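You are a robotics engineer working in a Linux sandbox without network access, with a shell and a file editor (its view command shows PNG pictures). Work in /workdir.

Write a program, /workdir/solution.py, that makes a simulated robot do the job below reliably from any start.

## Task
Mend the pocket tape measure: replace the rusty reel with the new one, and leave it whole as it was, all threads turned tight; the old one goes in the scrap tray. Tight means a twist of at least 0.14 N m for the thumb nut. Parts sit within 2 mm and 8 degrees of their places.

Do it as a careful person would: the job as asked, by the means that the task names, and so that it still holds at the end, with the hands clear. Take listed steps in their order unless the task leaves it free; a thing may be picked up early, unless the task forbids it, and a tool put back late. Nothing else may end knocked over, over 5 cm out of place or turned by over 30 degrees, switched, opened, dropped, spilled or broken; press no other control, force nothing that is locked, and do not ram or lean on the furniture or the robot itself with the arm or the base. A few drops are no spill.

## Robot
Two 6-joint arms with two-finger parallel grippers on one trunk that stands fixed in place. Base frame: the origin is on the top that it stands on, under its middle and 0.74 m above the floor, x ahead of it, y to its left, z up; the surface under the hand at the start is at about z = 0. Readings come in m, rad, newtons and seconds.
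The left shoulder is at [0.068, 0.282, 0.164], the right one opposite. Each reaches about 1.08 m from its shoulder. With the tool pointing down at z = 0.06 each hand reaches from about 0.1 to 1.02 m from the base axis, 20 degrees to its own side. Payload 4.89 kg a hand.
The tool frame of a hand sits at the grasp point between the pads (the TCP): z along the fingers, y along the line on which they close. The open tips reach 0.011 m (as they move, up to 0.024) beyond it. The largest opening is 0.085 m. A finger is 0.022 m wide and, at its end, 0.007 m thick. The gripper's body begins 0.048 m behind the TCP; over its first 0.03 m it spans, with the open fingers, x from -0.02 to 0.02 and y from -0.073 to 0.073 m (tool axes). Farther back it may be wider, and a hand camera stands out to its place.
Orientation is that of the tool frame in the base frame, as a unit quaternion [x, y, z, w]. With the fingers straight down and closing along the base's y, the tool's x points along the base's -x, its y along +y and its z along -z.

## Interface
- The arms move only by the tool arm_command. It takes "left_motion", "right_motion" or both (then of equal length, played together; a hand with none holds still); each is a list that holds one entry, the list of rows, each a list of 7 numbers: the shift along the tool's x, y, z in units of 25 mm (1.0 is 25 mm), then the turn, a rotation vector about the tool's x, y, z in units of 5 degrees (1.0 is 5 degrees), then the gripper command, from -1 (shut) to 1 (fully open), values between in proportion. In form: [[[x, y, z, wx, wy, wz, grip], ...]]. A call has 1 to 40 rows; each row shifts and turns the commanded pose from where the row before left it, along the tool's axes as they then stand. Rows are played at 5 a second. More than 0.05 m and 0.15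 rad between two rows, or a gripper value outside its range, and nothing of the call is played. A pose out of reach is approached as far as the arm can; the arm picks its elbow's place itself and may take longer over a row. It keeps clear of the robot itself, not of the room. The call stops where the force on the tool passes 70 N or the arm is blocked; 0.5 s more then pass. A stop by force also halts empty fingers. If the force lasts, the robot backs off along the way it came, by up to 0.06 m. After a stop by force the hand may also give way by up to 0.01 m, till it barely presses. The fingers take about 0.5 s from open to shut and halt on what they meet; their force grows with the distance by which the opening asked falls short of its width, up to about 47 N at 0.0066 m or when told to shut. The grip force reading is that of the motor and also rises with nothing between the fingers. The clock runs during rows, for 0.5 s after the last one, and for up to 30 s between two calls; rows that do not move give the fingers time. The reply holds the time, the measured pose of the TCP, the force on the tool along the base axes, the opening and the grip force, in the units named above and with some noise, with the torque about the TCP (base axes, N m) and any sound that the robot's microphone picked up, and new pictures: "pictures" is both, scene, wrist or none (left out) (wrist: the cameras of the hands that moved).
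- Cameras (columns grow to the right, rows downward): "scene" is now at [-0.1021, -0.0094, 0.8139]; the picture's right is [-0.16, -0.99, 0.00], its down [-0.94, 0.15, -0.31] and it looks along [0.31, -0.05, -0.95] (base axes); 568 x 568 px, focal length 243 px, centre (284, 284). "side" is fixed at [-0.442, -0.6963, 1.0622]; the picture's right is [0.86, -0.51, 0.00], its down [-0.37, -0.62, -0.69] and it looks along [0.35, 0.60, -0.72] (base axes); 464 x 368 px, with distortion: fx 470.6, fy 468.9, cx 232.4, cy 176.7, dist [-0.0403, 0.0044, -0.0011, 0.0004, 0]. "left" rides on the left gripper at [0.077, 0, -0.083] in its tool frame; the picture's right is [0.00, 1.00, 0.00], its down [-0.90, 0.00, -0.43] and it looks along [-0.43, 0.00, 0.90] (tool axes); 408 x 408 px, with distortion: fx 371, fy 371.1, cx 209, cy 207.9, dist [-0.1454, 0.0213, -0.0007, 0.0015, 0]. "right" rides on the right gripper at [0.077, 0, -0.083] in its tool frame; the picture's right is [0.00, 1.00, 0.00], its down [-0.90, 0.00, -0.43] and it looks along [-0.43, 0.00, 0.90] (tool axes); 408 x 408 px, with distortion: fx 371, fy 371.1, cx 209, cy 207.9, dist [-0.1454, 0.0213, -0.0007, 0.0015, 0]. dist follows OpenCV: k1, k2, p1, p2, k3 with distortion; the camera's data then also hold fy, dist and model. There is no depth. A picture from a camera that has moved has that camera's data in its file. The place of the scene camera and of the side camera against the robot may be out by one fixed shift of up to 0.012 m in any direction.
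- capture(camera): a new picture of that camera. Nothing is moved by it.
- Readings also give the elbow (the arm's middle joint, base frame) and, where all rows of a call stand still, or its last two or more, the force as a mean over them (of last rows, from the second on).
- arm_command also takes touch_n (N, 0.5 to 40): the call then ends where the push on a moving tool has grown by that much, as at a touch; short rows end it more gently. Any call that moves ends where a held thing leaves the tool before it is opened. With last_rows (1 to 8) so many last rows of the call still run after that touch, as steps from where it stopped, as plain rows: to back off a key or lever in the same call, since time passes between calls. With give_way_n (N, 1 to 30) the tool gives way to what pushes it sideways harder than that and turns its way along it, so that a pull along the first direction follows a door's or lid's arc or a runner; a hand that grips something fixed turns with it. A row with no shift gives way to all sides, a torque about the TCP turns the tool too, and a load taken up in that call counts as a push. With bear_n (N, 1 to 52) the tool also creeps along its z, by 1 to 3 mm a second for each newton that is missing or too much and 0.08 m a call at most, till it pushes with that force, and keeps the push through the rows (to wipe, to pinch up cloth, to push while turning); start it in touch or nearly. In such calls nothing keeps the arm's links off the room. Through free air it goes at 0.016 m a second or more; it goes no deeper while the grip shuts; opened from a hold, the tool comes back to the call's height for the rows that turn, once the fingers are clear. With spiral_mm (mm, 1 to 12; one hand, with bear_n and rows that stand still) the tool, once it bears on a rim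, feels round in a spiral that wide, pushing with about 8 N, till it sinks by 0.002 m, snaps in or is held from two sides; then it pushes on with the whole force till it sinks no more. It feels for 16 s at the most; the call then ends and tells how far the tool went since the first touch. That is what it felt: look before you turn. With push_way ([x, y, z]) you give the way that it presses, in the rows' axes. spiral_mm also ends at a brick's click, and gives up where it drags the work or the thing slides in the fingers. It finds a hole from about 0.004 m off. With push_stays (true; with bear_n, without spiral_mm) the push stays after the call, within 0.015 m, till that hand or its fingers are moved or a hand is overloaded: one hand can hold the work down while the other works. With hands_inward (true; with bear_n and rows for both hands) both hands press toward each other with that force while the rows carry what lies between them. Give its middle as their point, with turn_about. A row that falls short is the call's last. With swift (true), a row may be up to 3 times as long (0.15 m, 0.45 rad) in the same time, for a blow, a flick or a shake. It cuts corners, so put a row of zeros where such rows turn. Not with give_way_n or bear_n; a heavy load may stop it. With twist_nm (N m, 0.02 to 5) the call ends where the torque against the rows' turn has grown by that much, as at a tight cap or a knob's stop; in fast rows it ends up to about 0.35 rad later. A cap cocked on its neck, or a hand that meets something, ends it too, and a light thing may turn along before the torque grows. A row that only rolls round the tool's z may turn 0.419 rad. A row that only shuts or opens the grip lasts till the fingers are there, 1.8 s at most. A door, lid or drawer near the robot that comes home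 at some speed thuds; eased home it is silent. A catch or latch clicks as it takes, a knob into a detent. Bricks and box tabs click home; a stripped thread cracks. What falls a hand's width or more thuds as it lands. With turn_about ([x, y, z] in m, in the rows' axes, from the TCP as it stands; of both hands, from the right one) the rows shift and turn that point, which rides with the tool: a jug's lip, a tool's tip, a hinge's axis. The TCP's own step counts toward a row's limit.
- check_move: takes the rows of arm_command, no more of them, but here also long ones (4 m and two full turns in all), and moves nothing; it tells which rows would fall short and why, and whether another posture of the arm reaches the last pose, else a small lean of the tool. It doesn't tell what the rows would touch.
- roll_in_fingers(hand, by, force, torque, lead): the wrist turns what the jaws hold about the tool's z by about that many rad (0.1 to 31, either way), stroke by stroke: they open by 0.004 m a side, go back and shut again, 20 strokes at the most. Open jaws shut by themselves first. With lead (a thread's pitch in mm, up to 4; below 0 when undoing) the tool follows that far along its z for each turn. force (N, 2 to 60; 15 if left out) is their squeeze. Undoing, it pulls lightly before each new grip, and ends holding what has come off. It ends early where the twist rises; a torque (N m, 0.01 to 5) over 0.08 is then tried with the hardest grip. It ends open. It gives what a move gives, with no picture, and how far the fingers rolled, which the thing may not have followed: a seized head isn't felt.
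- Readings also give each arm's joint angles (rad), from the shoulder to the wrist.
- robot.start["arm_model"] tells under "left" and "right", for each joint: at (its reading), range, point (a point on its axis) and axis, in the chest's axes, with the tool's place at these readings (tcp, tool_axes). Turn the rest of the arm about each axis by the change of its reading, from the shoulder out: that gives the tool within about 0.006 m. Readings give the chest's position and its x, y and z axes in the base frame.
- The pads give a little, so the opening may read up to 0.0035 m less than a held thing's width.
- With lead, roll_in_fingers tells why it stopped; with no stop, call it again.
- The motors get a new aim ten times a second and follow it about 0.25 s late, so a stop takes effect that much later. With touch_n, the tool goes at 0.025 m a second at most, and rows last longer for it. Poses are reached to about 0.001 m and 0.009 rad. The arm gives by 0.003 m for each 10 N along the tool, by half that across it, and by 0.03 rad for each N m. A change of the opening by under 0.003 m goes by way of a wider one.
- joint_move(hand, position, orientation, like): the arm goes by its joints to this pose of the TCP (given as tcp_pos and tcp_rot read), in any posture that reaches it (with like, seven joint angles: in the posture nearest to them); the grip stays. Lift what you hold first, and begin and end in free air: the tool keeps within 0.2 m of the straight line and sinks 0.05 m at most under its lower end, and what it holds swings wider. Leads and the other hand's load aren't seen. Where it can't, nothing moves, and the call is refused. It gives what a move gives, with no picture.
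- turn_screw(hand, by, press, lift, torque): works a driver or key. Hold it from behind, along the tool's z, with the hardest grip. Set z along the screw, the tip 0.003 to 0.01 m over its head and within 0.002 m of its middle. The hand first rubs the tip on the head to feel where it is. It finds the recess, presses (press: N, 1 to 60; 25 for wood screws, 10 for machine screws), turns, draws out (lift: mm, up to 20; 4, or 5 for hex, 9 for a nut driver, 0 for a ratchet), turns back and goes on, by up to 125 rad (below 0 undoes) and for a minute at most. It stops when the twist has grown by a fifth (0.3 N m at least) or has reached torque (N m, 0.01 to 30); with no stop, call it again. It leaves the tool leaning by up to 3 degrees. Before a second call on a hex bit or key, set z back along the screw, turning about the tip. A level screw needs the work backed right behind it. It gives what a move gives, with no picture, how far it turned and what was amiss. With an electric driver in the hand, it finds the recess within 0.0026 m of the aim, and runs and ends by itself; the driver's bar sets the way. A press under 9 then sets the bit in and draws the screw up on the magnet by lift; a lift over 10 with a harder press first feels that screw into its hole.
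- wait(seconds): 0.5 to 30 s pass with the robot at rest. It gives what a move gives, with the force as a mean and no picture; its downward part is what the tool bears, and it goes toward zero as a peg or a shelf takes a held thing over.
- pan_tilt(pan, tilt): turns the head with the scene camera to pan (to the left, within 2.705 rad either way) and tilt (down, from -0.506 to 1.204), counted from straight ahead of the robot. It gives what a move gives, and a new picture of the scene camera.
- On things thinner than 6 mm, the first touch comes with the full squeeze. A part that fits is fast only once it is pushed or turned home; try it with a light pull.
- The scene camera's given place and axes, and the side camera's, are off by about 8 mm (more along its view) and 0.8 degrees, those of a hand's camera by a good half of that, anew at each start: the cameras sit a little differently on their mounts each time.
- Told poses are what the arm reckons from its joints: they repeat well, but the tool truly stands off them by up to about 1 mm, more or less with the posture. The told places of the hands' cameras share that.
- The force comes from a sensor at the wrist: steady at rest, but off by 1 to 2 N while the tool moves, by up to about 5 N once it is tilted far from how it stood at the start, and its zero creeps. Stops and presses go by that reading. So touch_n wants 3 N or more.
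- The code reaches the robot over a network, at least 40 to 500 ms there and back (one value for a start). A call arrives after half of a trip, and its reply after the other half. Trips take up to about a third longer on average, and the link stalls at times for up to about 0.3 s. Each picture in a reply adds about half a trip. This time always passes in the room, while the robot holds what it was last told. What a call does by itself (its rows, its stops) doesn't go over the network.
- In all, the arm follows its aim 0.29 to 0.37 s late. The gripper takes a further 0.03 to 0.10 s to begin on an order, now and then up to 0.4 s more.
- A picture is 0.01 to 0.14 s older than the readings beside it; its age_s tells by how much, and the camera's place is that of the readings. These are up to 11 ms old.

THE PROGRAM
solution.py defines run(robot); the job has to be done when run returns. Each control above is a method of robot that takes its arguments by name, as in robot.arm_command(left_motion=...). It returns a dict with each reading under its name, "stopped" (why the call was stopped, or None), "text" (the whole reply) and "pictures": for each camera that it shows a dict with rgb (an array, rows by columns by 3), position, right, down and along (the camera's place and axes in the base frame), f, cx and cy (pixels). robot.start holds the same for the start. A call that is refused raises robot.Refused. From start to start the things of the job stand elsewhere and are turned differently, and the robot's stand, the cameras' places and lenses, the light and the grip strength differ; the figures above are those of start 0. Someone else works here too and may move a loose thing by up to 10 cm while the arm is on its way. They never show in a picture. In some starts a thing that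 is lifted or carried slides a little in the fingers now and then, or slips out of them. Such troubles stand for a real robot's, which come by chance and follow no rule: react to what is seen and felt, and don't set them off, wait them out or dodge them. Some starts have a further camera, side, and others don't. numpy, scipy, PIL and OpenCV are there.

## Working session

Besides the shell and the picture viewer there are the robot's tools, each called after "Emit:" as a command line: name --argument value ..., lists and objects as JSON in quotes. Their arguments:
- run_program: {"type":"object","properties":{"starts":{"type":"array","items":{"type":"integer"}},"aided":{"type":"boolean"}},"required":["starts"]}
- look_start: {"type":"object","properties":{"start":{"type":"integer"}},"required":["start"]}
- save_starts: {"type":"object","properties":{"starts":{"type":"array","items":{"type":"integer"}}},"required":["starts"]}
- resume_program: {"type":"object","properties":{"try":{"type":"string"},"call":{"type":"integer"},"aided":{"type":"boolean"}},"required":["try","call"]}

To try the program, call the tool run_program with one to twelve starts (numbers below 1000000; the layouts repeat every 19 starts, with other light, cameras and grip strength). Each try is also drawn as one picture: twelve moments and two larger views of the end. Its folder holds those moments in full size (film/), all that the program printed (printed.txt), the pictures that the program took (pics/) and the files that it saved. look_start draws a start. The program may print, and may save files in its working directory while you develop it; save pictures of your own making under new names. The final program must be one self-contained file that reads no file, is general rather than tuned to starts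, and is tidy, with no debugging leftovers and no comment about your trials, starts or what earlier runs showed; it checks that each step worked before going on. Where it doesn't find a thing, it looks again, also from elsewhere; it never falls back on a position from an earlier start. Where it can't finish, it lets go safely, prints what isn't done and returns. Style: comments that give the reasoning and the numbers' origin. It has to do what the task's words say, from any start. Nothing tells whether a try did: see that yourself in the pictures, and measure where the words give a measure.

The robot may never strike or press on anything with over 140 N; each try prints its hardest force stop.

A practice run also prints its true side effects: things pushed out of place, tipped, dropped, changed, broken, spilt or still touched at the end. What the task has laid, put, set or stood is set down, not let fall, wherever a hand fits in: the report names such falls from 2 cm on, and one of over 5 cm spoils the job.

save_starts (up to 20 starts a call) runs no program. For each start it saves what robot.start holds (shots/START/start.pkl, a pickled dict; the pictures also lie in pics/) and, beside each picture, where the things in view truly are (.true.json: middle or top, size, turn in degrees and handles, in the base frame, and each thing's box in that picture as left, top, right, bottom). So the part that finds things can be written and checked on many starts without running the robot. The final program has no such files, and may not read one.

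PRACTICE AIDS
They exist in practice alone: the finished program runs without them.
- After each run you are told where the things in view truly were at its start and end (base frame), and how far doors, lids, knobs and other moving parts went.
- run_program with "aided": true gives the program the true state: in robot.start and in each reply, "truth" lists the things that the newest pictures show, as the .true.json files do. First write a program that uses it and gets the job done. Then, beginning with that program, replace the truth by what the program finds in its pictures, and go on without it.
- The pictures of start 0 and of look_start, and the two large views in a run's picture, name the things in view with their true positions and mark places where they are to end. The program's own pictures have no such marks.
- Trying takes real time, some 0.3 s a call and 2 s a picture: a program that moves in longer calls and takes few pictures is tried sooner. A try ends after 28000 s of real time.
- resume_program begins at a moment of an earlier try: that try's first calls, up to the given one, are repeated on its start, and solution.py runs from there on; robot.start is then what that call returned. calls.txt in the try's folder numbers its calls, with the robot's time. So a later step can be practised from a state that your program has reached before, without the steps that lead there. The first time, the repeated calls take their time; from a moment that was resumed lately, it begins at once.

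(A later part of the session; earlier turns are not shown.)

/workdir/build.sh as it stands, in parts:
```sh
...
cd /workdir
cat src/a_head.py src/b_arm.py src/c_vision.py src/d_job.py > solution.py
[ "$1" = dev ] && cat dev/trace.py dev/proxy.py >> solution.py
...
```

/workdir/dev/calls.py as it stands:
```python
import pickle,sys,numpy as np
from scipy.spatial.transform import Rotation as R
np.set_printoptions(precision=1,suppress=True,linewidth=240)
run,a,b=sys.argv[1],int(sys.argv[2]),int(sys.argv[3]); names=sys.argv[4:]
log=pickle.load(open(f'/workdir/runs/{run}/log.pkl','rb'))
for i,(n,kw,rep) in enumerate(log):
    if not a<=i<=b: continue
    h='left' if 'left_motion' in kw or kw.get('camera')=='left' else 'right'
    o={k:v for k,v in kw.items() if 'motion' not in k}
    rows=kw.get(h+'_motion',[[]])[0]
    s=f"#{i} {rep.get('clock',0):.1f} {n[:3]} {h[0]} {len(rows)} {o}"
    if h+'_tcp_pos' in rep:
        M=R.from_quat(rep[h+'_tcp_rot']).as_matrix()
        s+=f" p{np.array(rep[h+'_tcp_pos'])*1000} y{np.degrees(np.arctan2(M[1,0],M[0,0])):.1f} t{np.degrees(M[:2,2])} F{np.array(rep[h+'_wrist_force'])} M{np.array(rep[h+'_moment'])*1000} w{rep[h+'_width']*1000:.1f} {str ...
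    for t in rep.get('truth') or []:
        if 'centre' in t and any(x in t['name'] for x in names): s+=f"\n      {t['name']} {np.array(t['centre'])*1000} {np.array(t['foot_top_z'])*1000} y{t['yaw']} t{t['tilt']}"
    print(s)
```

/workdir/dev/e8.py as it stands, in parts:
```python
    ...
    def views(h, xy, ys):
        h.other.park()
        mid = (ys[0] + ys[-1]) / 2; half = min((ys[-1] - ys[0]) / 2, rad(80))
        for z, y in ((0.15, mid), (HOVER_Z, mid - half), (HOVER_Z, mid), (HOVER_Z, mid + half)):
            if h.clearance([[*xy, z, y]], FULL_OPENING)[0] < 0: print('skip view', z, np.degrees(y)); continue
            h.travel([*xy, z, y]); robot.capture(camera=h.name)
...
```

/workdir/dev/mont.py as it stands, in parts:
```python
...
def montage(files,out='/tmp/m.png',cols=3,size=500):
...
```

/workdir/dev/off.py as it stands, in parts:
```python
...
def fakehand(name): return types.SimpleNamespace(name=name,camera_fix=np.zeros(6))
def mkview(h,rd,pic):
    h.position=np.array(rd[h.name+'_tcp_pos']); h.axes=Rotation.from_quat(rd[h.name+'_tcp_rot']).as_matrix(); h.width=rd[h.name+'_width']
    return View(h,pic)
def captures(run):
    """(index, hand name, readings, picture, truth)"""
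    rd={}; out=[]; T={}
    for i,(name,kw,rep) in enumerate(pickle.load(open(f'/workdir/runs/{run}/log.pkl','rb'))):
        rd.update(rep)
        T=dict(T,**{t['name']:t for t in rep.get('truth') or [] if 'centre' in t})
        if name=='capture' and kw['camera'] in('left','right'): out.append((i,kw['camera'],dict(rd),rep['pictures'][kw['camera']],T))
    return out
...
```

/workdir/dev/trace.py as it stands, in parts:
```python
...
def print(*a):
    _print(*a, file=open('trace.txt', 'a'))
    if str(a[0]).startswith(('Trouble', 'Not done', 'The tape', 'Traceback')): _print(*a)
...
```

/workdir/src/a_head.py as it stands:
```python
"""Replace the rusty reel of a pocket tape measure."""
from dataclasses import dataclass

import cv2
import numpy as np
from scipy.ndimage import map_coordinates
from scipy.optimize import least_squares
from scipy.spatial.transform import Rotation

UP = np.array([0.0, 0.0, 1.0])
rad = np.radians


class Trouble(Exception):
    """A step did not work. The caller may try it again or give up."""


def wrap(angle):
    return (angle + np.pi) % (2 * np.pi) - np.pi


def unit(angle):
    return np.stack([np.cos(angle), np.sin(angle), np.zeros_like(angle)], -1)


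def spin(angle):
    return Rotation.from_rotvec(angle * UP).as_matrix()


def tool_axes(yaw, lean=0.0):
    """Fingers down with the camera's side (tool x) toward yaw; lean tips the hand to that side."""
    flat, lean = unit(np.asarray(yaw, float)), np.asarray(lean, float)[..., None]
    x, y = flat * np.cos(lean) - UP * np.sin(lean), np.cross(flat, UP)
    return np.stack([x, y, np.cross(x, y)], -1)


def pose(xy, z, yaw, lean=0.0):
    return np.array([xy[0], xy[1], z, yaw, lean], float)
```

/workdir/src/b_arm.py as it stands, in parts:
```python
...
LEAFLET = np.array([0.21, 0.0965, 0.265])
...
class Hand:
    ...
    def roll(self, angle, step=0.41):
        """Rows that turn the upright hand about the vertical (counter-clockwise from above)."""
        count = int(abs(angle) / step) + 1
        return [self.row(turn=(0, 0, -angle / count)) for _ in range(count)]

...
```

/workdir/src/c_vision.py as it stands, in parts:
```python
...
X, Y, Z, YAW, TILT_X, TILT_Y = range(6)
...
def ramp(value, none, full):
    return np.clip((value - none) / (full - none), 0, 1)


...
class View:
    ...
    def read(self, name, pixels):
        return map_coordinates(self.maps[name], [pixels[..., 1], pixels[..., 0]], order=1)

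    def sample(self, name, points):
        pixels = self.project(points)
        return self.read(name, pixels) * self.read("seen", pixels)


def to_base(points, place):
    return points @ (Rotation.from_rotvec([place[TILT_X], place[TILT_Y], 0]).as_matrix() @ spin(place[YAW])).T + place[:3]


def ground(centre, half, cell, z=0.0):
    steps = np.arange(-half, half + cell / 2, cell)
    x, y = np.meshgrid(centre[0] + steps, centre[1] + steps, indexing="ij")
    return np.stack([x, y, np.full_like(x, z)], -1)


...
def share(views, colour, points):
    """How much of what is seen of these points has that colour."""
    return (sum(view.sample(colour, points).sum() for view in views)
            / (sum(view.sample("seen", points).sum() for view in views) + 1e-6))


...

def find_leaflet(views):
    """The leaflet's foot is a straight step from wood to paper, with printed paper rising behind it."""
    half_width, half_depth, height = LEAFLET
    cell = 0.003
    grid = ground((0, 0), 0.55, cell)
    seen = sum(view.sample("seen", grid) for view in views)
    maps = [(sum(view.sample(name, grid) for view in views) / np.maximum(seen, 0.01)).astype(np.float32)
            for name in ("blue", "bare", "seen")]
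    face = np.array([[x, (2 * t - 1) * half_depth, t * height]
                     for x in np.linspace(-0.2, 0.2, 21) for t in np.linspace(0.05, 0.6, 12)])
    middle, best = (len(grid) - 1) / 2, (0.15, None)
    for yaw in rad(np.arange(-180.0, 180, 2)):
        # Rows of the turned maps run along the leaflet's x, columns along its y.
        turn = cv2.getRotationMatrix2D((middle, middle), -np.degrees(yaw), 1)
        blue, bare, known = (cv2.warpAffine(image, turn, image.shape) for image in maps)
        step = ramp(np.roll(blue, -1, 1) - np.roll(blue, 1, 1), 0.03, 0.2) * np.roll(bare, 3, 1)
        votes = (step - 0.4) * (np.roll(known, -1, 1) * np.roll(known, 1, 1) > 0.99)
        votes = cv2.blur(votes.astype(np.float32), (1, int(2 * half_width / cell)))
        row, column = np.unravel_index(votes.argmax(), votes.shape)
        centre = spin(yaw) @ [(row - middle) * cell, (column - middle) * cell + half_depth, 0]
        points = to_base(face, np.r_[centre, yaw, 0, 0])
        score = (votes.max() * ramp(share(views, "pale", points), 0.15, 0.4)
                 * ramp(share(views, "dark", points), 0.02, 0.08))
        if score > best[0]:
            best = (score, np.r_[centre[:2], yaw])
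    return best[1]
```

```bash
cd /workdir; python3 - <<'E'
import pickle,numpy as np
np.set_printoptions(precision=3,suppress=True,linewidth=200)
log=pickle.load(open('runs/018_start1/log.pkl','rb'))
for i in (33,34,35,36):
    n,kw,rep=log[i]; print(i,{k:v for k,v in kw.items() if 'motion' not in k}); print(np.array(kw['right_motion'][0])[:7]); print(rep['text'][:700])
print(log[124][2]['text'] if 0 else '')
log=pickle.load(open('runs/018_start8/log.pkl','rb'))
print(log[124][2]['text'][:900]); print(np.array(log[124][1]['right_motion'][0]))
E
python3 dev/calls.py 018_start1 44 62 | cut -c1-200
```

```text
33 {'bear_n': 45}
[[ 0.  0.  0.  0.  0.  0. -1.]
 [ 0.  0.  0.  0.  0.  0. -1.]
 [ 0.  0.  0.  0.  0.  0. -1.]
 [ 0.  0.  0.  0.  0.  0. -1.]
 [ 0.  0.  0.  0.  0.  0. -1.]
 [ 0.  0.  0.  0.  0.  0. -1.]
 [ 0.  0.  0.  0.  0.  0. -1.]]
clock: 69.0
left_tcp_pos: [-0.1144, 0.8355, 0.4999]
left_tcp_rot: [0.907, -0.422, -0.001, 0.0]
left_wrist_force: [-0.2, -0.1, 0.5]
left_moment: [0.02, -0.04, 0.0]
left_width: 0.0852
left_grasp_force: 0.0
left_joint angles: [-2.269, -0.073, 0.0, 1.239, 1.169, 1.571, 0.002]
left_elbow: [0.0852, 0.401, 0.5881]
right_tcp_pos: [0.132, 0.1114, 0.049]
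right_tcp_rot: [0.95, 0.313, 0.004, -0.002]
right_wrist_force: [-2.8, 0.6, 44.6]
right_moment: [-0.13, 0.15, -0.13]
right_width: 0.02
right_grasp_force: 41.8
right_joint angles: [1.185, 0.332, 0.0, 2.018, 2.358, 1.573, -2.595]
right_elbow: [0.106, -0.289, 0.5658]
right joints allow a turn about the tool's z of: [5.585, -0.349]
chest position: [0.0, 0.
34 {}
[[-0.     0.    -0.134  0.    -0.     0.    -1.   ]
 [-0.     0.    -0.134  0.    -0.    -0.    -1.   ]
 [-0.     0.    -0.134  0.     0.    -0.    -1.   ]
 [-0.     0.    -0.134  0.     0.    -0.    -1.   ]]
clock: 70.8
left_tcp_pos: [-0.1143, 0.8356, 0.4999]
left_tcp_rot: [0.907, -0.421, -0.001, 0.0]
left_wrist_force: [0.1, 0.5, 0.0]
left_moment: [-0.06, 0.01, -0.01]
left_width: 0.0852
left_grasp_force: 0.2
left_joint angles: [-2.269, -0.073, 0.0, 1.239, 1.169, 1.571, 0.002]
left_elbow: [0.0852, 0.401, 0.5881]
right_tcp_pos: [0.1318, 0.1103, 0.0493]
right_tcp_rot: [0.947, 0.32, 0.004, -0.002]
right_wrist_force: [1.2, 4.1, 13.5]
right_moment: [0.1, 0.04, -0.01]
right_width: 0.02
right_grasp_force: 41.7
right_joint angles: [1.185, 0.33, 0.0, 2.021, 2.358, 1.574, -2.608]
right_elbow: [0.105, -0.2897, 0.5661]
right joints allow a turn about the tool's z of: [5.585, -0.349]
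chest position: [0.0, 0.0
35 {}
[[ 0.   0.   0.   0.   0.   0.  -0.2]]
clock: 73.0
left_tcp_pos: [-0.1143, 0.8356, 0.4998]
left_tcp_rot: [0.907, -0.422, -0.001, 0.0]
left_wrist_force: [-0.3, 0.3, 0.3]
left_mean force: [-0.1, 0.45, 0.26]
left_moment: [-0.04, -0.03, 0.0]
left_width: 0.0852
left_grasp_force: 0.0
left_joint angles: [-2.269, -0.073, 0.0, 1.239, 1.169, 1.571, 0.002]
left_elbow: [0.0852, 0.401, 0.5881]
right_tcp_pos: [0.1316, 0.1098, 0.0494]
right_tcp_rot: [0.947, 0.32, 0.002, -0.002]
right_wrist_force: [-0.2, 0.5, 0.3]
right_mean force: [-0.11, 0.24, 0.47]
right_moment: [-0.03, -0.03, 0.01]
right_width: 0.0336
right_grasp_force: 0.1
right_joint angles: [1.183, 0.328, 0.0, 2.021, 2.354, 1.573, -2.609]
right_elbow: [0.105, -0.2897, 0.5661]
right joints
36 {}
[[-0.   0.  -0.2 -0.   0.   0.  -0.2]
 [ 0.   0.   0.   0.   0.   4.5 -0.2]
 [ 0.   0.   0.   0.   0.   4.5 -0.2]
 [ 0.   0.   0.   0.   0.   4.5 -0.2]
 [ 0.   0.   0.   0.   0.   4.5 -0.2]
 [ 0.   0.   0.   0.   0.   4.5 -0.2]
 [ 0.   0.   0.   0.   0.   4.5 -0.2]]
clock: 77.3
left_tcp_pos: [-0.1143, 0.8356, 0.4998]
left_tcp_rot: [0.907, -0.422, -0.001, 0.0]
left_wrist_force: [-0.9, 0.2, 0.2]
left_moment: [-0.02, -0.13, 0.0]
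left_width: 0.0852
left_grasp_force: 0.1
left_joint angles: [-2.269, -0.073, 0.0, 1.239, 1.169, 1.571, 0.002]
left_elbow: [0.0852, 0.401, 0.5881]
right_tcp_pos: [0.1313, 0.1075, 0.0486]
right_tcp_rot: [0.755, 0.656, -0.001, 0.0]
right_wrist_force: [0.5, 0.2, -0.2]
right_moment: [0.04, 0.04, 0.01]
right_width: 0.0336
right_grasp_force: 0.0
right_joint angles: [1.182, 0.328, 0.0, 2.023, 2.347, 1.571, 2.892]
right_elbow: [0.105, -0.2912, 0.5659]
right joints allow a turn about the tool's z of: [0.175, -5.934]
chest position: [0.0, 0.0

clock: 232.4
left_tcp_pos: [-0.1142, 0.8357, 0.5003]
left_tcp_rot: [0.906, -0.423, -0.002, -0.001]
left_wrist_force: [-1.1, -0.2, -0.1]
left_moment: [0.05, -0.14, 0.04]
left_width: 0.0853
left_grasp_force: 0.0
left_joint angles: [-2.269, -0.073, 0.0, 1.239, 1.169, 1.571, -0.002]
left_elbow: [0.085, 0.4009, 0.5878]
right_tcp_pos: [0.0921, 0.2721, 0.0498]
right_tcp_rot: [-0.371, 0.928, 0.001, 0.0]
right_wrist_force: [0.0, -0.1, 1.0]
right_moment: [0.03, -0.01, -0.01]
right_width: 0.0623
right_grasp_force: 0.1
right_joint angles: [1.33, 0.634, 0.0, 1.517, 2.152, 1.569, 0.569]
right_elbow: [0.113, -0.1741, 0.506]
right hand out of reach, approached as far as the arm can: row 8 (row 8: the arm would meet the robot's body; short by 0.004 m and 0.0 rad)
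right joints allow a turn about the tool's z of: [0.349, -1.92]
chest position: [0.0, -0.0, 0.1641]
chest axes: [[1.0, 0.0, 0.0], [0.0, 1.0, 0.
[[0.    0.    0.15  0.011 0.    0.001 0.459]
 [0.    0.    0.15  0.    0.    0.001 0.459]
 [0.    0.    0.15  0.    0.    0.001 0.459]
 [0.    0.    0.15  0.    0.    0.001 0.459]
 [0.    0.    0.15  0.    0.    0.001 0.459]
 [0.    0.    0.15  0.    0.    0.001 0.459]
 [0.    0.    0.15  0.    0.    0.001 0.459]
 [0.    0.    0.15  0.    0.    0.001 0.459]
 [0.    0.    0.15  0.    0.    0.001 0.459]
 [0.    0.    0.15  0.    0.    0.001 0.459]
 [0.    0.    0.    0.    0.    0.    0.459]]
#44 89.5 arm r 2 {} p[142.8  86.   75.2] y80.0 t[0.2 0.1] F[ 0.   0.3 -0.2] M[-30.  10.  20.] w34.4 None
#45 91.9 arm r 7 {'touch_n': 5} p[142.8  86.   53.5] y80.0 t[ 0.2 -0. ] F[0.3 0.3 0.3] M[-30.  40.  10.] w34.4 None
#46 93.3 arm r 1 {} p[142.7  86.   53.7] y80.0 t[0.4 0. ] F[-0.3  0.1  0.9] M[-10. -10.   0.] w20.0 None
#47 98.6 arm r 18 {'bear_n': 10} p[143.8  87.7  54.3] y34.8 t[0.2 0.3] F[-0.2  1.4  9. ] M[150.  50. -10.] w20.0 None
#48 99.8 arm r 1 {} p[143.6  87.   54.4] y34.8 t[0.1 0.4] F[-0.1  1.4  4.9] M[-20.  30. -30.] w20.0 None
#49 101.6 arm r 1 {} p[143.6  87.   54.4] y34.8 t[0.1 0.4] F[ 0.   0.2 -0.1] M[-30.  20.   0.] w33.6 None
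#50 105.8 arm r 16 {} p[143.6  85.6  52.1] y79.9 t[-0.  -0.2] F[ 0.3 -0.2  0. ] M[40. 40. 10.] w33.6 None
#51 107.2 arm r 1 {} p[143.5  85.5  52.3] y80.0 t[-0.  -0.2] F[0.  0.  0.1] M[40. 10.  0.] w20.0 None
#52 112.2 arm r 18 {'bear_n': 10} p[143.5  86.5  52.7] y34.6 t[-0.1  0.2] F[-2.2 -0.2 10.2] M[-100.   60.  -20.] w20.0 None
#53 113.5 arm r 1 {} p[143.5  86.6  52.8] y34.8 t[0.1 0.1] F[-0.2 -0.7  3.1] M[30. 40.  0.] w20.0 None
#54 114.8 arm r 1 {} p[142.7  86.   51.7] y34.8 t[0.1 0.1] F[ 0.2  0.  -0.1] M[10. 50.  0.] w33.6 None
#55 119.1 arm r 16 {} p[143.   85.9  52.2] y79.7 t[0.1 0.1] F[ 0.   0.3 -0.3] M[ 10.  10. -10.] w33.6 None
#56 120.6 arm r 1 {} p[142.9  85.9  52.3] y79.8 t[0.1 0.1] F[-0.1  0.2 -0.1] M[10. 20. 10.] w20.0 None
#57 125.6 arm r 18 {'bear_n': 10} p[142.9  86.   52.8] y34.6 t[-0.1 -0. ] F[-1.9 -1.2 10.5] M[-20.  40. -10.] w20.0 None
#58 126.8 arm r 1 {} p[142.9  86.1  52.9] y34.8 t[-0.1  0.1] F[-0.3 -0.4  3.4] M[ 30. -20.   0.] w20.0 None
#59 128.2 arm r 1 {} p[142.8  86.   51.8] y34.8 t[-0.1  0.1] F[ 0.1  0.1 -0.1] M[ 10.  30. -10.] w33.6 None
#60 132.5 arm r 16 {} p[143.1  85.9  52.8] y79.9 t[0.2 0.1] F[ 0.3 -0.1 -0.3] M[ 40.  50. -20.] w33.6 None
#61 133.9 arm r 1 {} p[143.1  85.9  52.8] y79.9 t[ 0.2 -0. ] F[0.1 0.  0.5] M[ 60.  60. -10.] w20.0 None
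#62 139.0 arm r 18 {'bear_n': 10} p[142.9  86.3  53.6] y34.6 t[-0.   0.1] F[-1.7 -1.3 10.3] M[ 20. 120. -20.] w20.0 None
```

```bash
cd /workdir; cat > /tmp/t1.py <<'E'
exec(open('/workdir/dev/off.py').read())
caps=captures('018_start8')[:4]
h=fakehand('right')
vs=[mkview(h,rd,p) for i,n,rd,p,T in caps]
print(find_leaflet(vs), caps[-1][4].get('pocket tape measure leaflet'))
montage([v.picture['rgb'][...,::-1].copy() for v in vs])
E
python3 /tmp/t1.py; cat dev/mont.py; ls shots | wc -l; ls runs
```

```text
[ 0.5  0.3 -2.3] {'name': 'pocket tape measure leaflet', 'centre': [0.426, -0.053, 0.133], 'size': [0.42, 0.193, 0.265], 'yaw': -89.0, 'tilt': 0, 'foot_top_z': [0.0, 0.265]}
import sys,cv2,numpy as np,glob,os
def montage(files,out='/tmp/m.png',cols=3,size=500):
    ims=[]
    for f in files:
        im=cv2.imread(f) if isinstance(f,str) else f
        s=size/max(im.shape[:2]); im=cv2.resize(im,None,fx=s,fy=s,interpolation=cv2.INTER_CUBIC)
        c=np.zeros((size,size,3),np.uint8); c[:im.shape[0],:im.shape[1]]=im[:size,:size]
        if isinstance(f,str): cv2.putText(c,os.path.basename(f),(3,14),0,.5,(0,255,255),1)
        ims.append(c)
    while len(ims)%cols: ims.append(ims[0]*0)
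    cv2.imwrite(out,np.vstack([np.hstack(ims[i:i+cols]) for i in range(0,len(ims),cols)]))
if __name__=='__main__':
    montage(sys.argv[3:],cols=int(sys.argv[1]),size=int(sys.argv[2]))
19
002_start1
003_start4
004_start4
005_start4
005_start9
006_start4
006_start9
007_start9
008_start9
009_start9
010_start0
010_start11
010_start16
010_start3
010_start7
010_start8
011_start11
012_start9
013_start4
013_start9
014_start0
014_start11
014_start4
014_start9
015_start4
016_start11
017_start9
018_start1
018_start10
018_start13
018_start16
018_start17
018_start18
018_start2
018_start3
018_start5
018_start6
018_start7
018_start8
```

View /tmp/m.png

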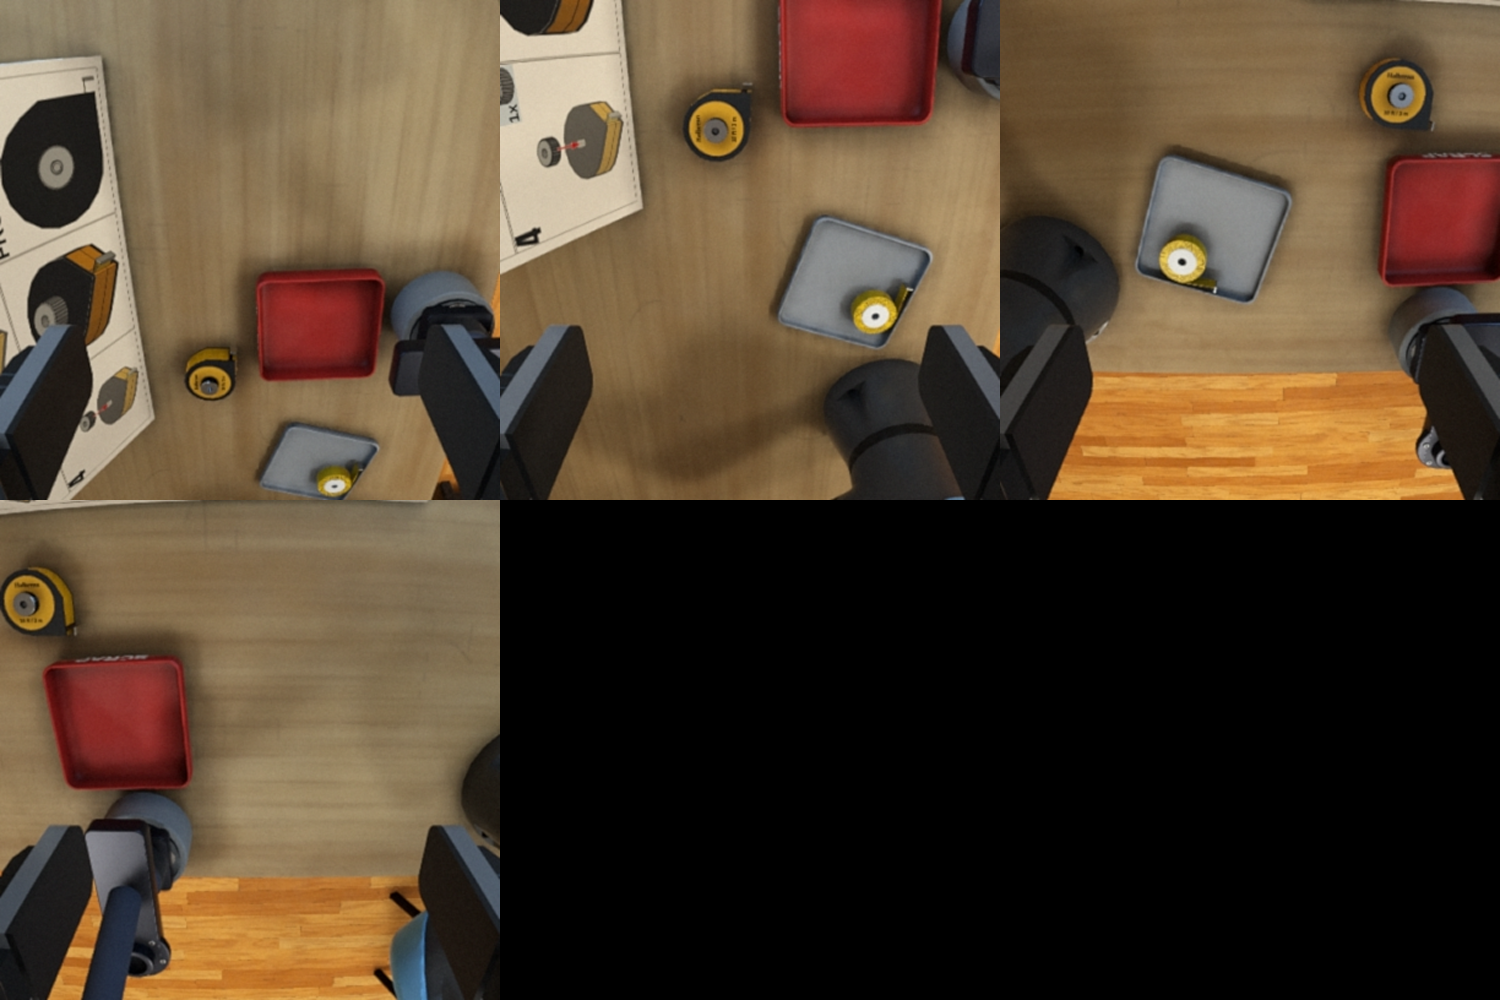

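```bash
cd /workdir; cat > /tmp/t2.py <<'E'
exec(open('/workdir/dev/off.py').read())
import os
S={}
for run in sorted(os.listdir('/workdir/runs')):
    if run[:3] not in('010','014','018'): continue
    caps=captures(run)[:4]
    T=None
    for c in captures(run):
        T=c[4].get('pocket tape measure leaflet',T)
    S[run]=(caps,T)
pickle.dump(S,open('/tmp/surveys.pkl','wb'))
E
python3 /tmp/t2.py
cat > /tmp/t3.py <<'E'
exec(open('/workdir/dev/off.py').read())
S=pickle.load(open('/tmp/surveys.pkl','rb'))
def cands(views):
    half_width, half_depth, height = LEAFLET
    cell = 0.003
    grid = ground((0, 0), 0.55, cell)
    seen = sum(view.sample("seen", grid) for view in views)
    maps = [(sum(view.sample(name, grid) for view in views) / np.maximum(seen, 0.01)).astype(np.float32)
            for name in ("blue", "bare", "seen")]
    face = np.array([[x, (2 * t - 1) * half_depth, t * height]
                     for x in np.linspace(-0.2, 0.2, 21) for t in np.linspace(0.05, 0.6, 12)])
    middle, out = (len(grid) - 1) / 2, []
    for yaw in rad(np.arange(-180.0, 180, 2)):
        turn = cv2.getRotationMatrix2D((middle, middle), -np.degrees(yaw), 1)
        blue, bare, known = (cv2.warpAffine(image, turn, image.shape) for image in maps)
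        step = ramp(np.roll(blue, -1, 1) - np.roll(blue, 1, 1), 0.03, 0.2) * np.roll(bare, 3, 1)
        votes = (step - 0.4) * (np.roll(known, -1, 1) * np.roll(known, 1, 1) > 0.99)
        votes = cv2.blur(votes.astype(np.float32), (1, int(2 * half_width / cell)))
        row, column = np.unravel_index(votes.argmax(), votes.shape)
        centre = spin(yaw) @ [(row - middle) * cell, (column - middle) * cell + half_depth, 0]
        points = to_base(face, np.r_[centre, yaw, 0, 0])
        sc=(votes.max() * ramp(share(views, "pale", points), 0.15, 0.4)* ramp(share(views, "dark", points), 0.02, 0.08))
        out.append((sc,votes.max(),share(views, "pale", points),share(views, "dark", points),share(views,'bare',points),*centre[:2],np.degrees(yaw)))
    return np.array(out)
np.set_printoptions(precision=2)
for run,(caps,T) in S.items():
    vs=[mkview(fakehand(n),rd,p) for i,n,rd,p,_ in caps]
    c=cands(vs); print(run,T and (T['centre'][:2],T['yaw']))
    b=c[c[:,0].argmax()]; print('   ',b)
    o=c[abs((c[:,7]-b[7]+180)%360-180)>12]; print('   ',o[o[:,0].argmax()])
    if run=='018_start8': print(c[abs(c[:,7]+89)<4])
E
python3 /tmp/t3.py
```

```text
010_start0 ([0.298, -0.026], -100.0)
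    [   0.6     0.6     0.63    0.17    0.54    0.3    -0.02 -100.  ]
    [ 0.21  0.21  0.84  0.09  0.74  0.56 -0.08  6.  ]
010_start11 ([0.428, -0.089], -83.0)
    [  0.6    0.6    0.59   0.29   0.08   0.43  -0.08 -84.  ]
    [   0.19    0.36    0.28    0.2     0.6     0.55    0.26 -130.  ]
010_start16 ([0.331, 0.039], -96.0)
    [  0.6    0.6    0.6    0.19   0.24   0.33   0.05 -96.  ]
    [ 0.24  0.24  0.72  0.12  0.32  0.43 -0.08 -4.  ]
010_start3 ([-0.188, -0.026], 93.0)
    [ 0.25  0.25  0.86  0.14  0.14 -0.18 -0.25 94.  ]
    [  0.06   0.06   0.48   0.66   0.66  -0.3    0.05 132.  ]
010_start7 ([0.372, 0.12], -89.0)
    [  0.59   0.59   0.53   0.3    0.34   0.37   0.12 -88.  ]
    [0.36 0.36 0.57 0.27 0.37 0.49 0.01 0.  ]
010_start8 ([0.426, -0.053], -89.0)
    [  0.57   0.57   0.58   0.28   0.23   0.43  -0.06 -90.  ]
    [   0.54    0.54    0.5     0.16    0.68    0.54    0.26 -130.  ]
014_start0 ([0.298, -0.026], -100.0)
    [   0.44    0.44    0.62    0.18    0.52    0.29   -0.03 -100.  ]
    [   0.24    0.24    0.62    0.14    0.3     0.46    0.22 -148.  ]
014_start11 ([0.428, -0.089], -83.0)
    [  0.57   0.57   0.62   0.22   0.09   0.43  -0.09 -82.  ]
    [   0.34    0.51    0.32    0.2     0.54    0.55    0.26 -130.  ]
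014_start4 ([0.411, 0.066], -87.0)
    [  0.59   0.59   0.52   0.3    0.14   0.41   0.08 -88.  ]
    [ 0.33  0.33  0.74  0.18  0.06  0.54 -0.04  2.  ]
014_start9 ([0.436, 0.001], -93.0)
    [  0.6    0.6    0.53   0.31   0.08   0.44   0.01 -94.  ]
    [ 0.31  0.31  0.54  0.37  0.    0.55 -0.12 -2.  ]
018_start1 ([0.414, 0.06], -94.0)
    [  0.6    0.6    0.57   0.29   0.33   0.42   0.07 -94.  ]
    [ 0.35  0.35  0.76  0.16  0.4   0.55 -0.06 -4.  ]
018_start10 ([0.419, 0.063], -86.0)
    [  0.42   0.42   0.56   0.27   0.13   0.42   0.07 -86.  ]
    [ 0.32  0.32  0.62  0.27  0.08  0.55 -0.04  2.  ]
018_start13 ([0.367, 0.089], -105.0)
    [   0.55    0.55    0.59    0.26    0.1     0.37    0.09 -106.  ]
    [ 0.22  0.22  0.69  0.08  0.12  0.38  0.09 72.  ]
018_start16 ([0.331, 0.039], -96.0)
    [  0.6    0.6    0.63   0.2    0.17   0.33   0.05 -96.  ]
    [   0.23    0.33    0.82    0.06    0.2     0.46    0.31 -140.  ]
018_start17 ([0.425, 0.093], -74.0)
    [  0.6    0.6    0.59   0.26   0.08   0.42   0.1  -74.  ]
    [   0.35    0.35    0.73    0.1     0.19    0.45    0.34 -130.  ]
018_start18 ([0.429, 0.009], -102.0)
    [   0.6     0.6     0.53    0.31    0.38    0.43    0.02 -102.  ]
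    [  0.38   0.38   0.66   0.29   0.4    0.52  -0.13 -12.  ]
018_start2 ([0.383, 0.049], -91.0)
    [  0.42   0.42   0.57   0.22   0.16   0.38   0.06 -90.  ]
    [ 0.34  0.34  0.62  0.29  0.11  0.51 -0.07 -2.  ]
018_start3 ([-0.188, -0.026], 93.0)
    [ 0.47  0.47  0.44  0.45  0.09 -0.19 -0.03 94.  ]
    [   0.3     0.3     0.56    0.34    0.08   -0.31    0.08 -178.  ]
018_start5 ([0.406, 0.002], -101.0)
    [   0.6     0.6     0.52    0.31    0.09    0.41    0.02 -102.  ]
    [  0.33   0.33   0.72   0.19   0.05   0.52  -0.14 -12.  ]
018_start6 ([0.427, 0.079], -97.0)
    [  0.59   0.59   0.57   0.28   0.11   0.42   0.08 -96.  ]
    [ 0.38  0.38  0.78  0.12  0.04  0.55 -0.06 -8.  ]
018_start7 ([0.372, 0.12], -89.0)
    [  0.52   0.52   0.54   0.29   0.32   0.37   0.13 -90.  ]
    [0.35 0.35 0.48 0.36 0.36 0.49 0.01 2.  ]
018_start8 ([0.426, -0.053], -89.0)
    [   0.57    0.57    0.56    0.11    0.66    0.54    0.26 -130.  ]
    [  0.55   0.55   0.6    0.27   0.25   0.43  -0.05 -90.  ]
[[  0.14   0.14   0.54   0.18   0.42   0.43   0.02 -92.  ]
 [  0.55   0.55   0.6    0.27   0.25   0.43  -0.05 -90.  ]
 [  0.49   0.49   0.6    0.26   0.27   0.43  -0.06 -88.  ]
 [  0.15   0.15   0.46   0.39   0.42   0.44  -0.31 -86.  ]]
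```

```bash
cd /workdir; python3 - <<'E'
import re
s=open('src/c_vision.py').read()
a=s.index('def find_leaflet')
s=s[:a]+'''def find_leaflet(views):
    """The leaflet's foot is a straight step from wood to paper. Printed paper rises behind it, and none beside it."""
    half_width, half_depth, height = LEAFLET
    cell = 0.003
    grid = ground((0, 0), 0.55, cell)
    seen = sum(view.sample("seen", grid) for view in views)
    maps = [(sum(view.sample(name, grid) for view in views) / np.maximum(seen, 0.01)).astype(np.float32)
            for name in ("blue", "bare", "seen")]
    face, beside = (np.array([[x, (2 * t - 1) * half_depth, t * height] for x in xs for t in np.linspace(0.05, 0.6, 12)])
                    for xs in (np.linspace(-0.2, 0.2, 21), (-0.27, -0.25, 0.25, 0.27)))
    middle, best = (len(grid) - 1) / 2, (0.12, None)
    for yaw in rad(np.arange(-180.0, 180, 2)):
        # Rows of the turned maps run along the leaflet's x, columns along its y.
        turn = cv2.getRotationMatrix2D((middle, middle), -np.degrees(yaw), 1)
        blue, bare, known = (cv2.warpAffine(image, turn, image.shape) for image in maps)
        step = ramp(np.roll(blue, -2, 1) - np.roll(blue, 2, 1), 0.03, 0.2) * np.roll(bare, 4, 1)
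        votes = (step - 0.4) * (np.roll(known, -2, 1) * np.roll(known, 2, 1) > 0.99)
        votes = cv2.blur(votes.astype(np.float32), (1, int(2 * half_width / cell)))
        row, column = np.unravel_index(votes.argmax(), votes.shape)
        place = np.r_[spin(yaw) @ [(row - middle) * cell, (column - middle) * cell + half_depth, 0], yaw, 0, 0]
        paper, ink = (share(views, colour, to_base(face, place)) for colour in ("pale", "dark"))
        score = (votes.max() * ramp(paper, 0.15, 0.4) * ramp(ink, 0.03, 0.15) * ramp(paper + ink, 0.5, 0.8)
                 * (1 - share(views, "pale", to_base(beside, place))))
        if score > best[0]:
            best = (score, place[[X, Y, YAW]])
        DEBUG.append((score, votes.max(), paper, ink, share(views, "pale", to_base(beside, place)), *place[:2], np.degrees(yaw)))
    return best[1]


'''
open('/tmp/c_try.py','w').write(s[a:])
E
cat > /tmp/t3.py <<'E'
exec(open('/workdir/dev/off.py').read())
exec(open('/tmp/c_try.py').read())
S=pickle.load(open('/tmp/surveys.pkl','rb'))
np.set_printoptions(precision=3)
for run,(caps,T) in S.items():
    vs=[mkview(fakehand(n),rd,p) for i,n,rd,p,_ in caps]
    DEBUG=[]; find_leaflet(vs); c=np.array(DEBUG)
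    b=c[c[:,0].argmax()]; o=c[abs((c[:,7]-b[7]+180)%360-180)>12]
    print(run,b[:5],np.round((b[5:7]-T['centre'][:2])*1000),b[7]-T['yaw'],'|',o[o[:,0].argmax()][:5])
E
python3 /tmp/t3.py
```

```text
010_start0 [0.439 0.599 0.642 0.165 0.268] [-1.  6.] 0.0 | [0.206 0.331 0.65  0.134 0.244]
010_start11 [0.545 0.6   0.61  0.247 0.091] [ 1. 12.] -1.0 | [0.07  0.096 0.425 0.455 0.274]
010_start16 [0.349 0.447 0.665 0.169 0.22 ] [-4. -0.] 2.0 | [0.2   0.249 0.699 0.135 0.08 ]
010_start3 [0.223 0.253 0.714 0.136 0.   ] [  17. -229.] 3.000000000000014 | [0.053 0.067 0.667 0.333 0.205]
010_start7 [0.515 0.595 0.541 0.29  0.134] [-5. -1.] 1.0 | [0.306 0.354 0.501 0.312 0.137]
010_start8 [0.508 0.6   0.565 0.29  0.154] [5. 1.] -1.0 | [0.207 0.246 0.415 0.503 0.157]
014_start0 [0.309 0.416 0.624 0.18  0.257] [-5.  0.] 0.0 | [0.216 0.305 0.663 0.138 0.213]
014_start11 [0.546 0.598 0.612 0.22  0.087] [-4.  2.] -1.0 | [0.083 0.128 0.437 0.463 0.347]
014_start4 [0.496 0.6   0.563 0.276 0.174] [-6. 10.] -1.0 | [0.271 0.355 0.731 0.195 0.235]
014_start9 [0.478 0.6   0.583 0.292 0.204] [ 9. 11.] -1.0 | [0.273 0.306 0.535 0.383 0.107]
018_start1 [0.393 0.6   0.583 0.263 0.345] [-1.  9.] 0.0 | [0.333 0.373 0.63  0.28  0.108]
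018_start10 [0.491 0.586 0.59  0.244 0.162] [ 2. 10.] 0.0 | [0.269 0.331 0.618 0.327 0.19 ]
018_start13 [0.312 0.549 0.576 0.264 0.431] [6. 8.] -1.0 | [0.079 0.209 0.511 0.147 0.254]
018_start16 [0.383 0.6   0.587 0.206 0.348] [ 1. 30.] -1.4210854715202004e-14 | [0.147 0.165 0.652 0.16  0.109]
018_start17 [0.57  0.6   0.567 0.263 0.051] [-3. 11.] 0.0 | [0.216 0.386 0.715 0.126 0.298]
018_start18 [0.399 0.414 0.632 0.286 0.034] [  96. -141.] 88.0 | [0.325 0.6   0.546 0.298 0.458]
018_start2 [0.3   0.45  0.583 0.235 0.333] [-1.  8.] -1.0 | [0.265 0.351 0.594 0.292 0.246]
018_start3 [0.42  0.489 0.423 0.473 0.141] [-1. -4.] 1.0 | [0.219 0.292 0.584 0.356 0.252]
018_start5 [0.38  0.6   0.531 0.287 0.366] [ 3. 23.] -1.0 | [0.266 0.32  0.71  0.178 0.171]
018_start6 [0.387 0.591 0.569 0.277 0.345] [-4. -1.] 0.9999999999999858 | [0.344 0.381 0.666 0.283 0.098]
018_start7 [0.469 0.6   0.54  0.293 0.218] [-4.  8.] -1.0 | [0.306 0.356 0.488 0.337 0.139]
018_start8 [0.501 0.599 0.546 0.295 0.163] [5. 1.] -1.0 | [0.189 0.251 0.512 0.433 0.247]
```

```bash
cd /workdir; cat > /tmp/c_try.py <<'E'
def find_leaflet(views):
    """The leaflet's foot is a straight step from wood to paper, with printed paper rising behind it.

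    Its sloping sides show steps too, but those do not fall on one line of the table in all views.
    """
    half_width, half_depth, height = LEAFLET
    cell = 0.004
    grid = ground((0, 0), 0.552, cell)
    maps = [np.stack([view.sample(name, grid) for view in views], -1).astype(np.float32)
            for name in ("blue", "bare", "seen")]
    face = np.array([[x, (2 * t - 1) * half_depth, t * height]
                     for x in np.linspace(-0.2, 0.2, 21) for t in np.linspace(0.05, 0.6, 12)])
    middle, best = (len(grid) - 1) / 2, (0.15, None)
    for yaw in rad(np.arange(-180.0, 180, 1.5)):
        # Rows of the turned maps run along the leaflet's x, columns along its y.
        turn = cv2.getRotationMatrix2D((middle, middle), -np.degrees(yaw), 1)
        blue, bare, known = (cv2.warpAffine(image, turn, image.shape[:2]) for image in maps)
        step = ramp(np.roll(blue, -2, 1) - np.roll(blue, 1, 1), 0.03, 0.2) * np.roll(bare, 3, 1)
        votes = (step - 0.4) * (np.roll(known, -2, 1) * np.roll(known, 1, 1) > 0.99)
        votes = cv2.blur(votes.sum(-1).astype(np.float32), (1, int(2 * half_width / cell)))
        row, column = np.unravel_index(votes.argmax(), votes.shape)
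        place = np.r_[spin(yaw) @ [(row - middle) * cell, (column - middle) * cell + half_depth, 0], yaw, 0, 0]
        paper, ink = (share(views, colour, to_base(face, place)) for colour in ("pale", "dark"))
        score = votes.max() * ramp(paper, 0.15, 0.4) * ramp(ink, 0.03, 0.15) * ramp(paper + ink, 0.5, 0.8)
        if score > best[0]:
            best = (score, place[[X, Y, YAW]])
        DEBUG.append((score, votes.max(), paper, ink, 0, *place[:2], np.degrees(yaw)))
    return best[1]
E
time python3 /tmp/t3.py
```

```text
010_start0 [0.935 0.935 0.634 0.167 0.   ] [ 1. 11.] -0.5000000000000142 | [0.228 0.228 0.647 0.158 0.   ]
010_start11 [0.814 0.814 0.636 0.241 0.   ] [-5.  9.] -1.0 | [0.16  0.16  0.441 0.509 0.   ]
010_start16 [1.034 1.034 0.641 0.174 0.   ] [-3. 15.] -1.4210854715202004e-14 | [0.227 0.248 0.709 0.14  0.   ]
010_start3 [0.24  0.24  0.714 0.224 0.   ] [  20. -234.] 4.5 | [0.077 0.081 0.91  0.143 0.   ]
010_start7 [1.658 1.658 0.543 0.278 0.   ] [-4. 16.] -1.0 | [0.366 0.366 0.557 0.293 0.   ]
010_start8 [0.865 0.865 0.58  0.262 0.   ] [3. 1.] -1.0 | [0.263 0.263 0.512 0.439 0.   ]
014_start0 [1.281 1.281 0.624 0.179 0.   ] [-4.  8.] -0.5000000000000142 | [0.143 0.22  0.792 0.108 0.   ]
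014_start11 [1.182 1.182 0.633 0.216 0.   ] [-5.  4.] 0.5 | [0.171 0.312 0.555 0.134 0.   ]
014_start4 [1.618 1.618 0.582 0.257 0.   ] [-10.   7.] 0.0 | [0.353 0.353 0.69  0.197 0.   ]
014_start9 [0.971 0.971 0.588 0.261 0.   ] [6. 8.] 0.0 | [0.307 0.307 0.553 0.384 0.   ]
018_start1 [1.697 1.697 0.611 0.236 0.   ] [-3. 12.] -0.5 | [0.4   0.4   0.593 0.341 0.   ]
018_start10 [1.371 1.371 0.605 0.234 0.   ] [ 1. 10.] 0.5 | [0.327 0.327 0.66  0.293 0.   ]
018_start13 [1.497 1.497 0.597 0.258 0.   ] [3. 7.] -1.4210854715202004e-14 | [0.342 0.342 0.613 0.196 0.   ]
018_start16 [1.623 1.623 0.617 0.197 0.   ] [-4.  7.] -1.4210854715202004e-14 | [0.211 0.215 0.625 0.168 0.   ]
018_start17 [1.428 1.428 0.598 0.239 0.   ] [-8. 10.] 0.5 | [0.254 0.254 0.671 0.158 0.   ]
018_start18 [1.257 1.257 0.577 0.278 0.   ] [ 1. 10.] 0.0 | [0.443 0.443 0.698 0.213 0.   ]
018_start2 [1.273 1.273 0.586 0.243 0.   ] [2. 7.] 1.0 | [0.39  0.39  0.584 0.323 0.   ]
018_start3 [0.479 0.479 0.43  0.468 0.   ] [ 1. -5.] 1.5 | [0.302 0.302 0.576 0.41  0.   ]
018_start5 [1.596 1.596 0.583 0.251 0.   ] [-5. 15.] -1.0 | [0.372 0.42  0.762 0.136 0.   ]
018_start6 [1.531 1.531 0.574 0.279 0.   ] [-4.  3.] -0.5 | [0.411 0.411 0.604 0.323 0.   ]
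018_start7 [1.722 1.722 0.576 0.282 0.   ] [-8.  8.] -1.0 | [0.438 0.438 0.5   0.345 0.   ]
018_start8 [1.013 1.013 0.562 0.279 0.   ] [3. 1.] -1.0 | [0.251 0.251 0.531 0.417 0.   ]
real	0m39.916s
user	0m39.445s
sys	0m0.155s
```

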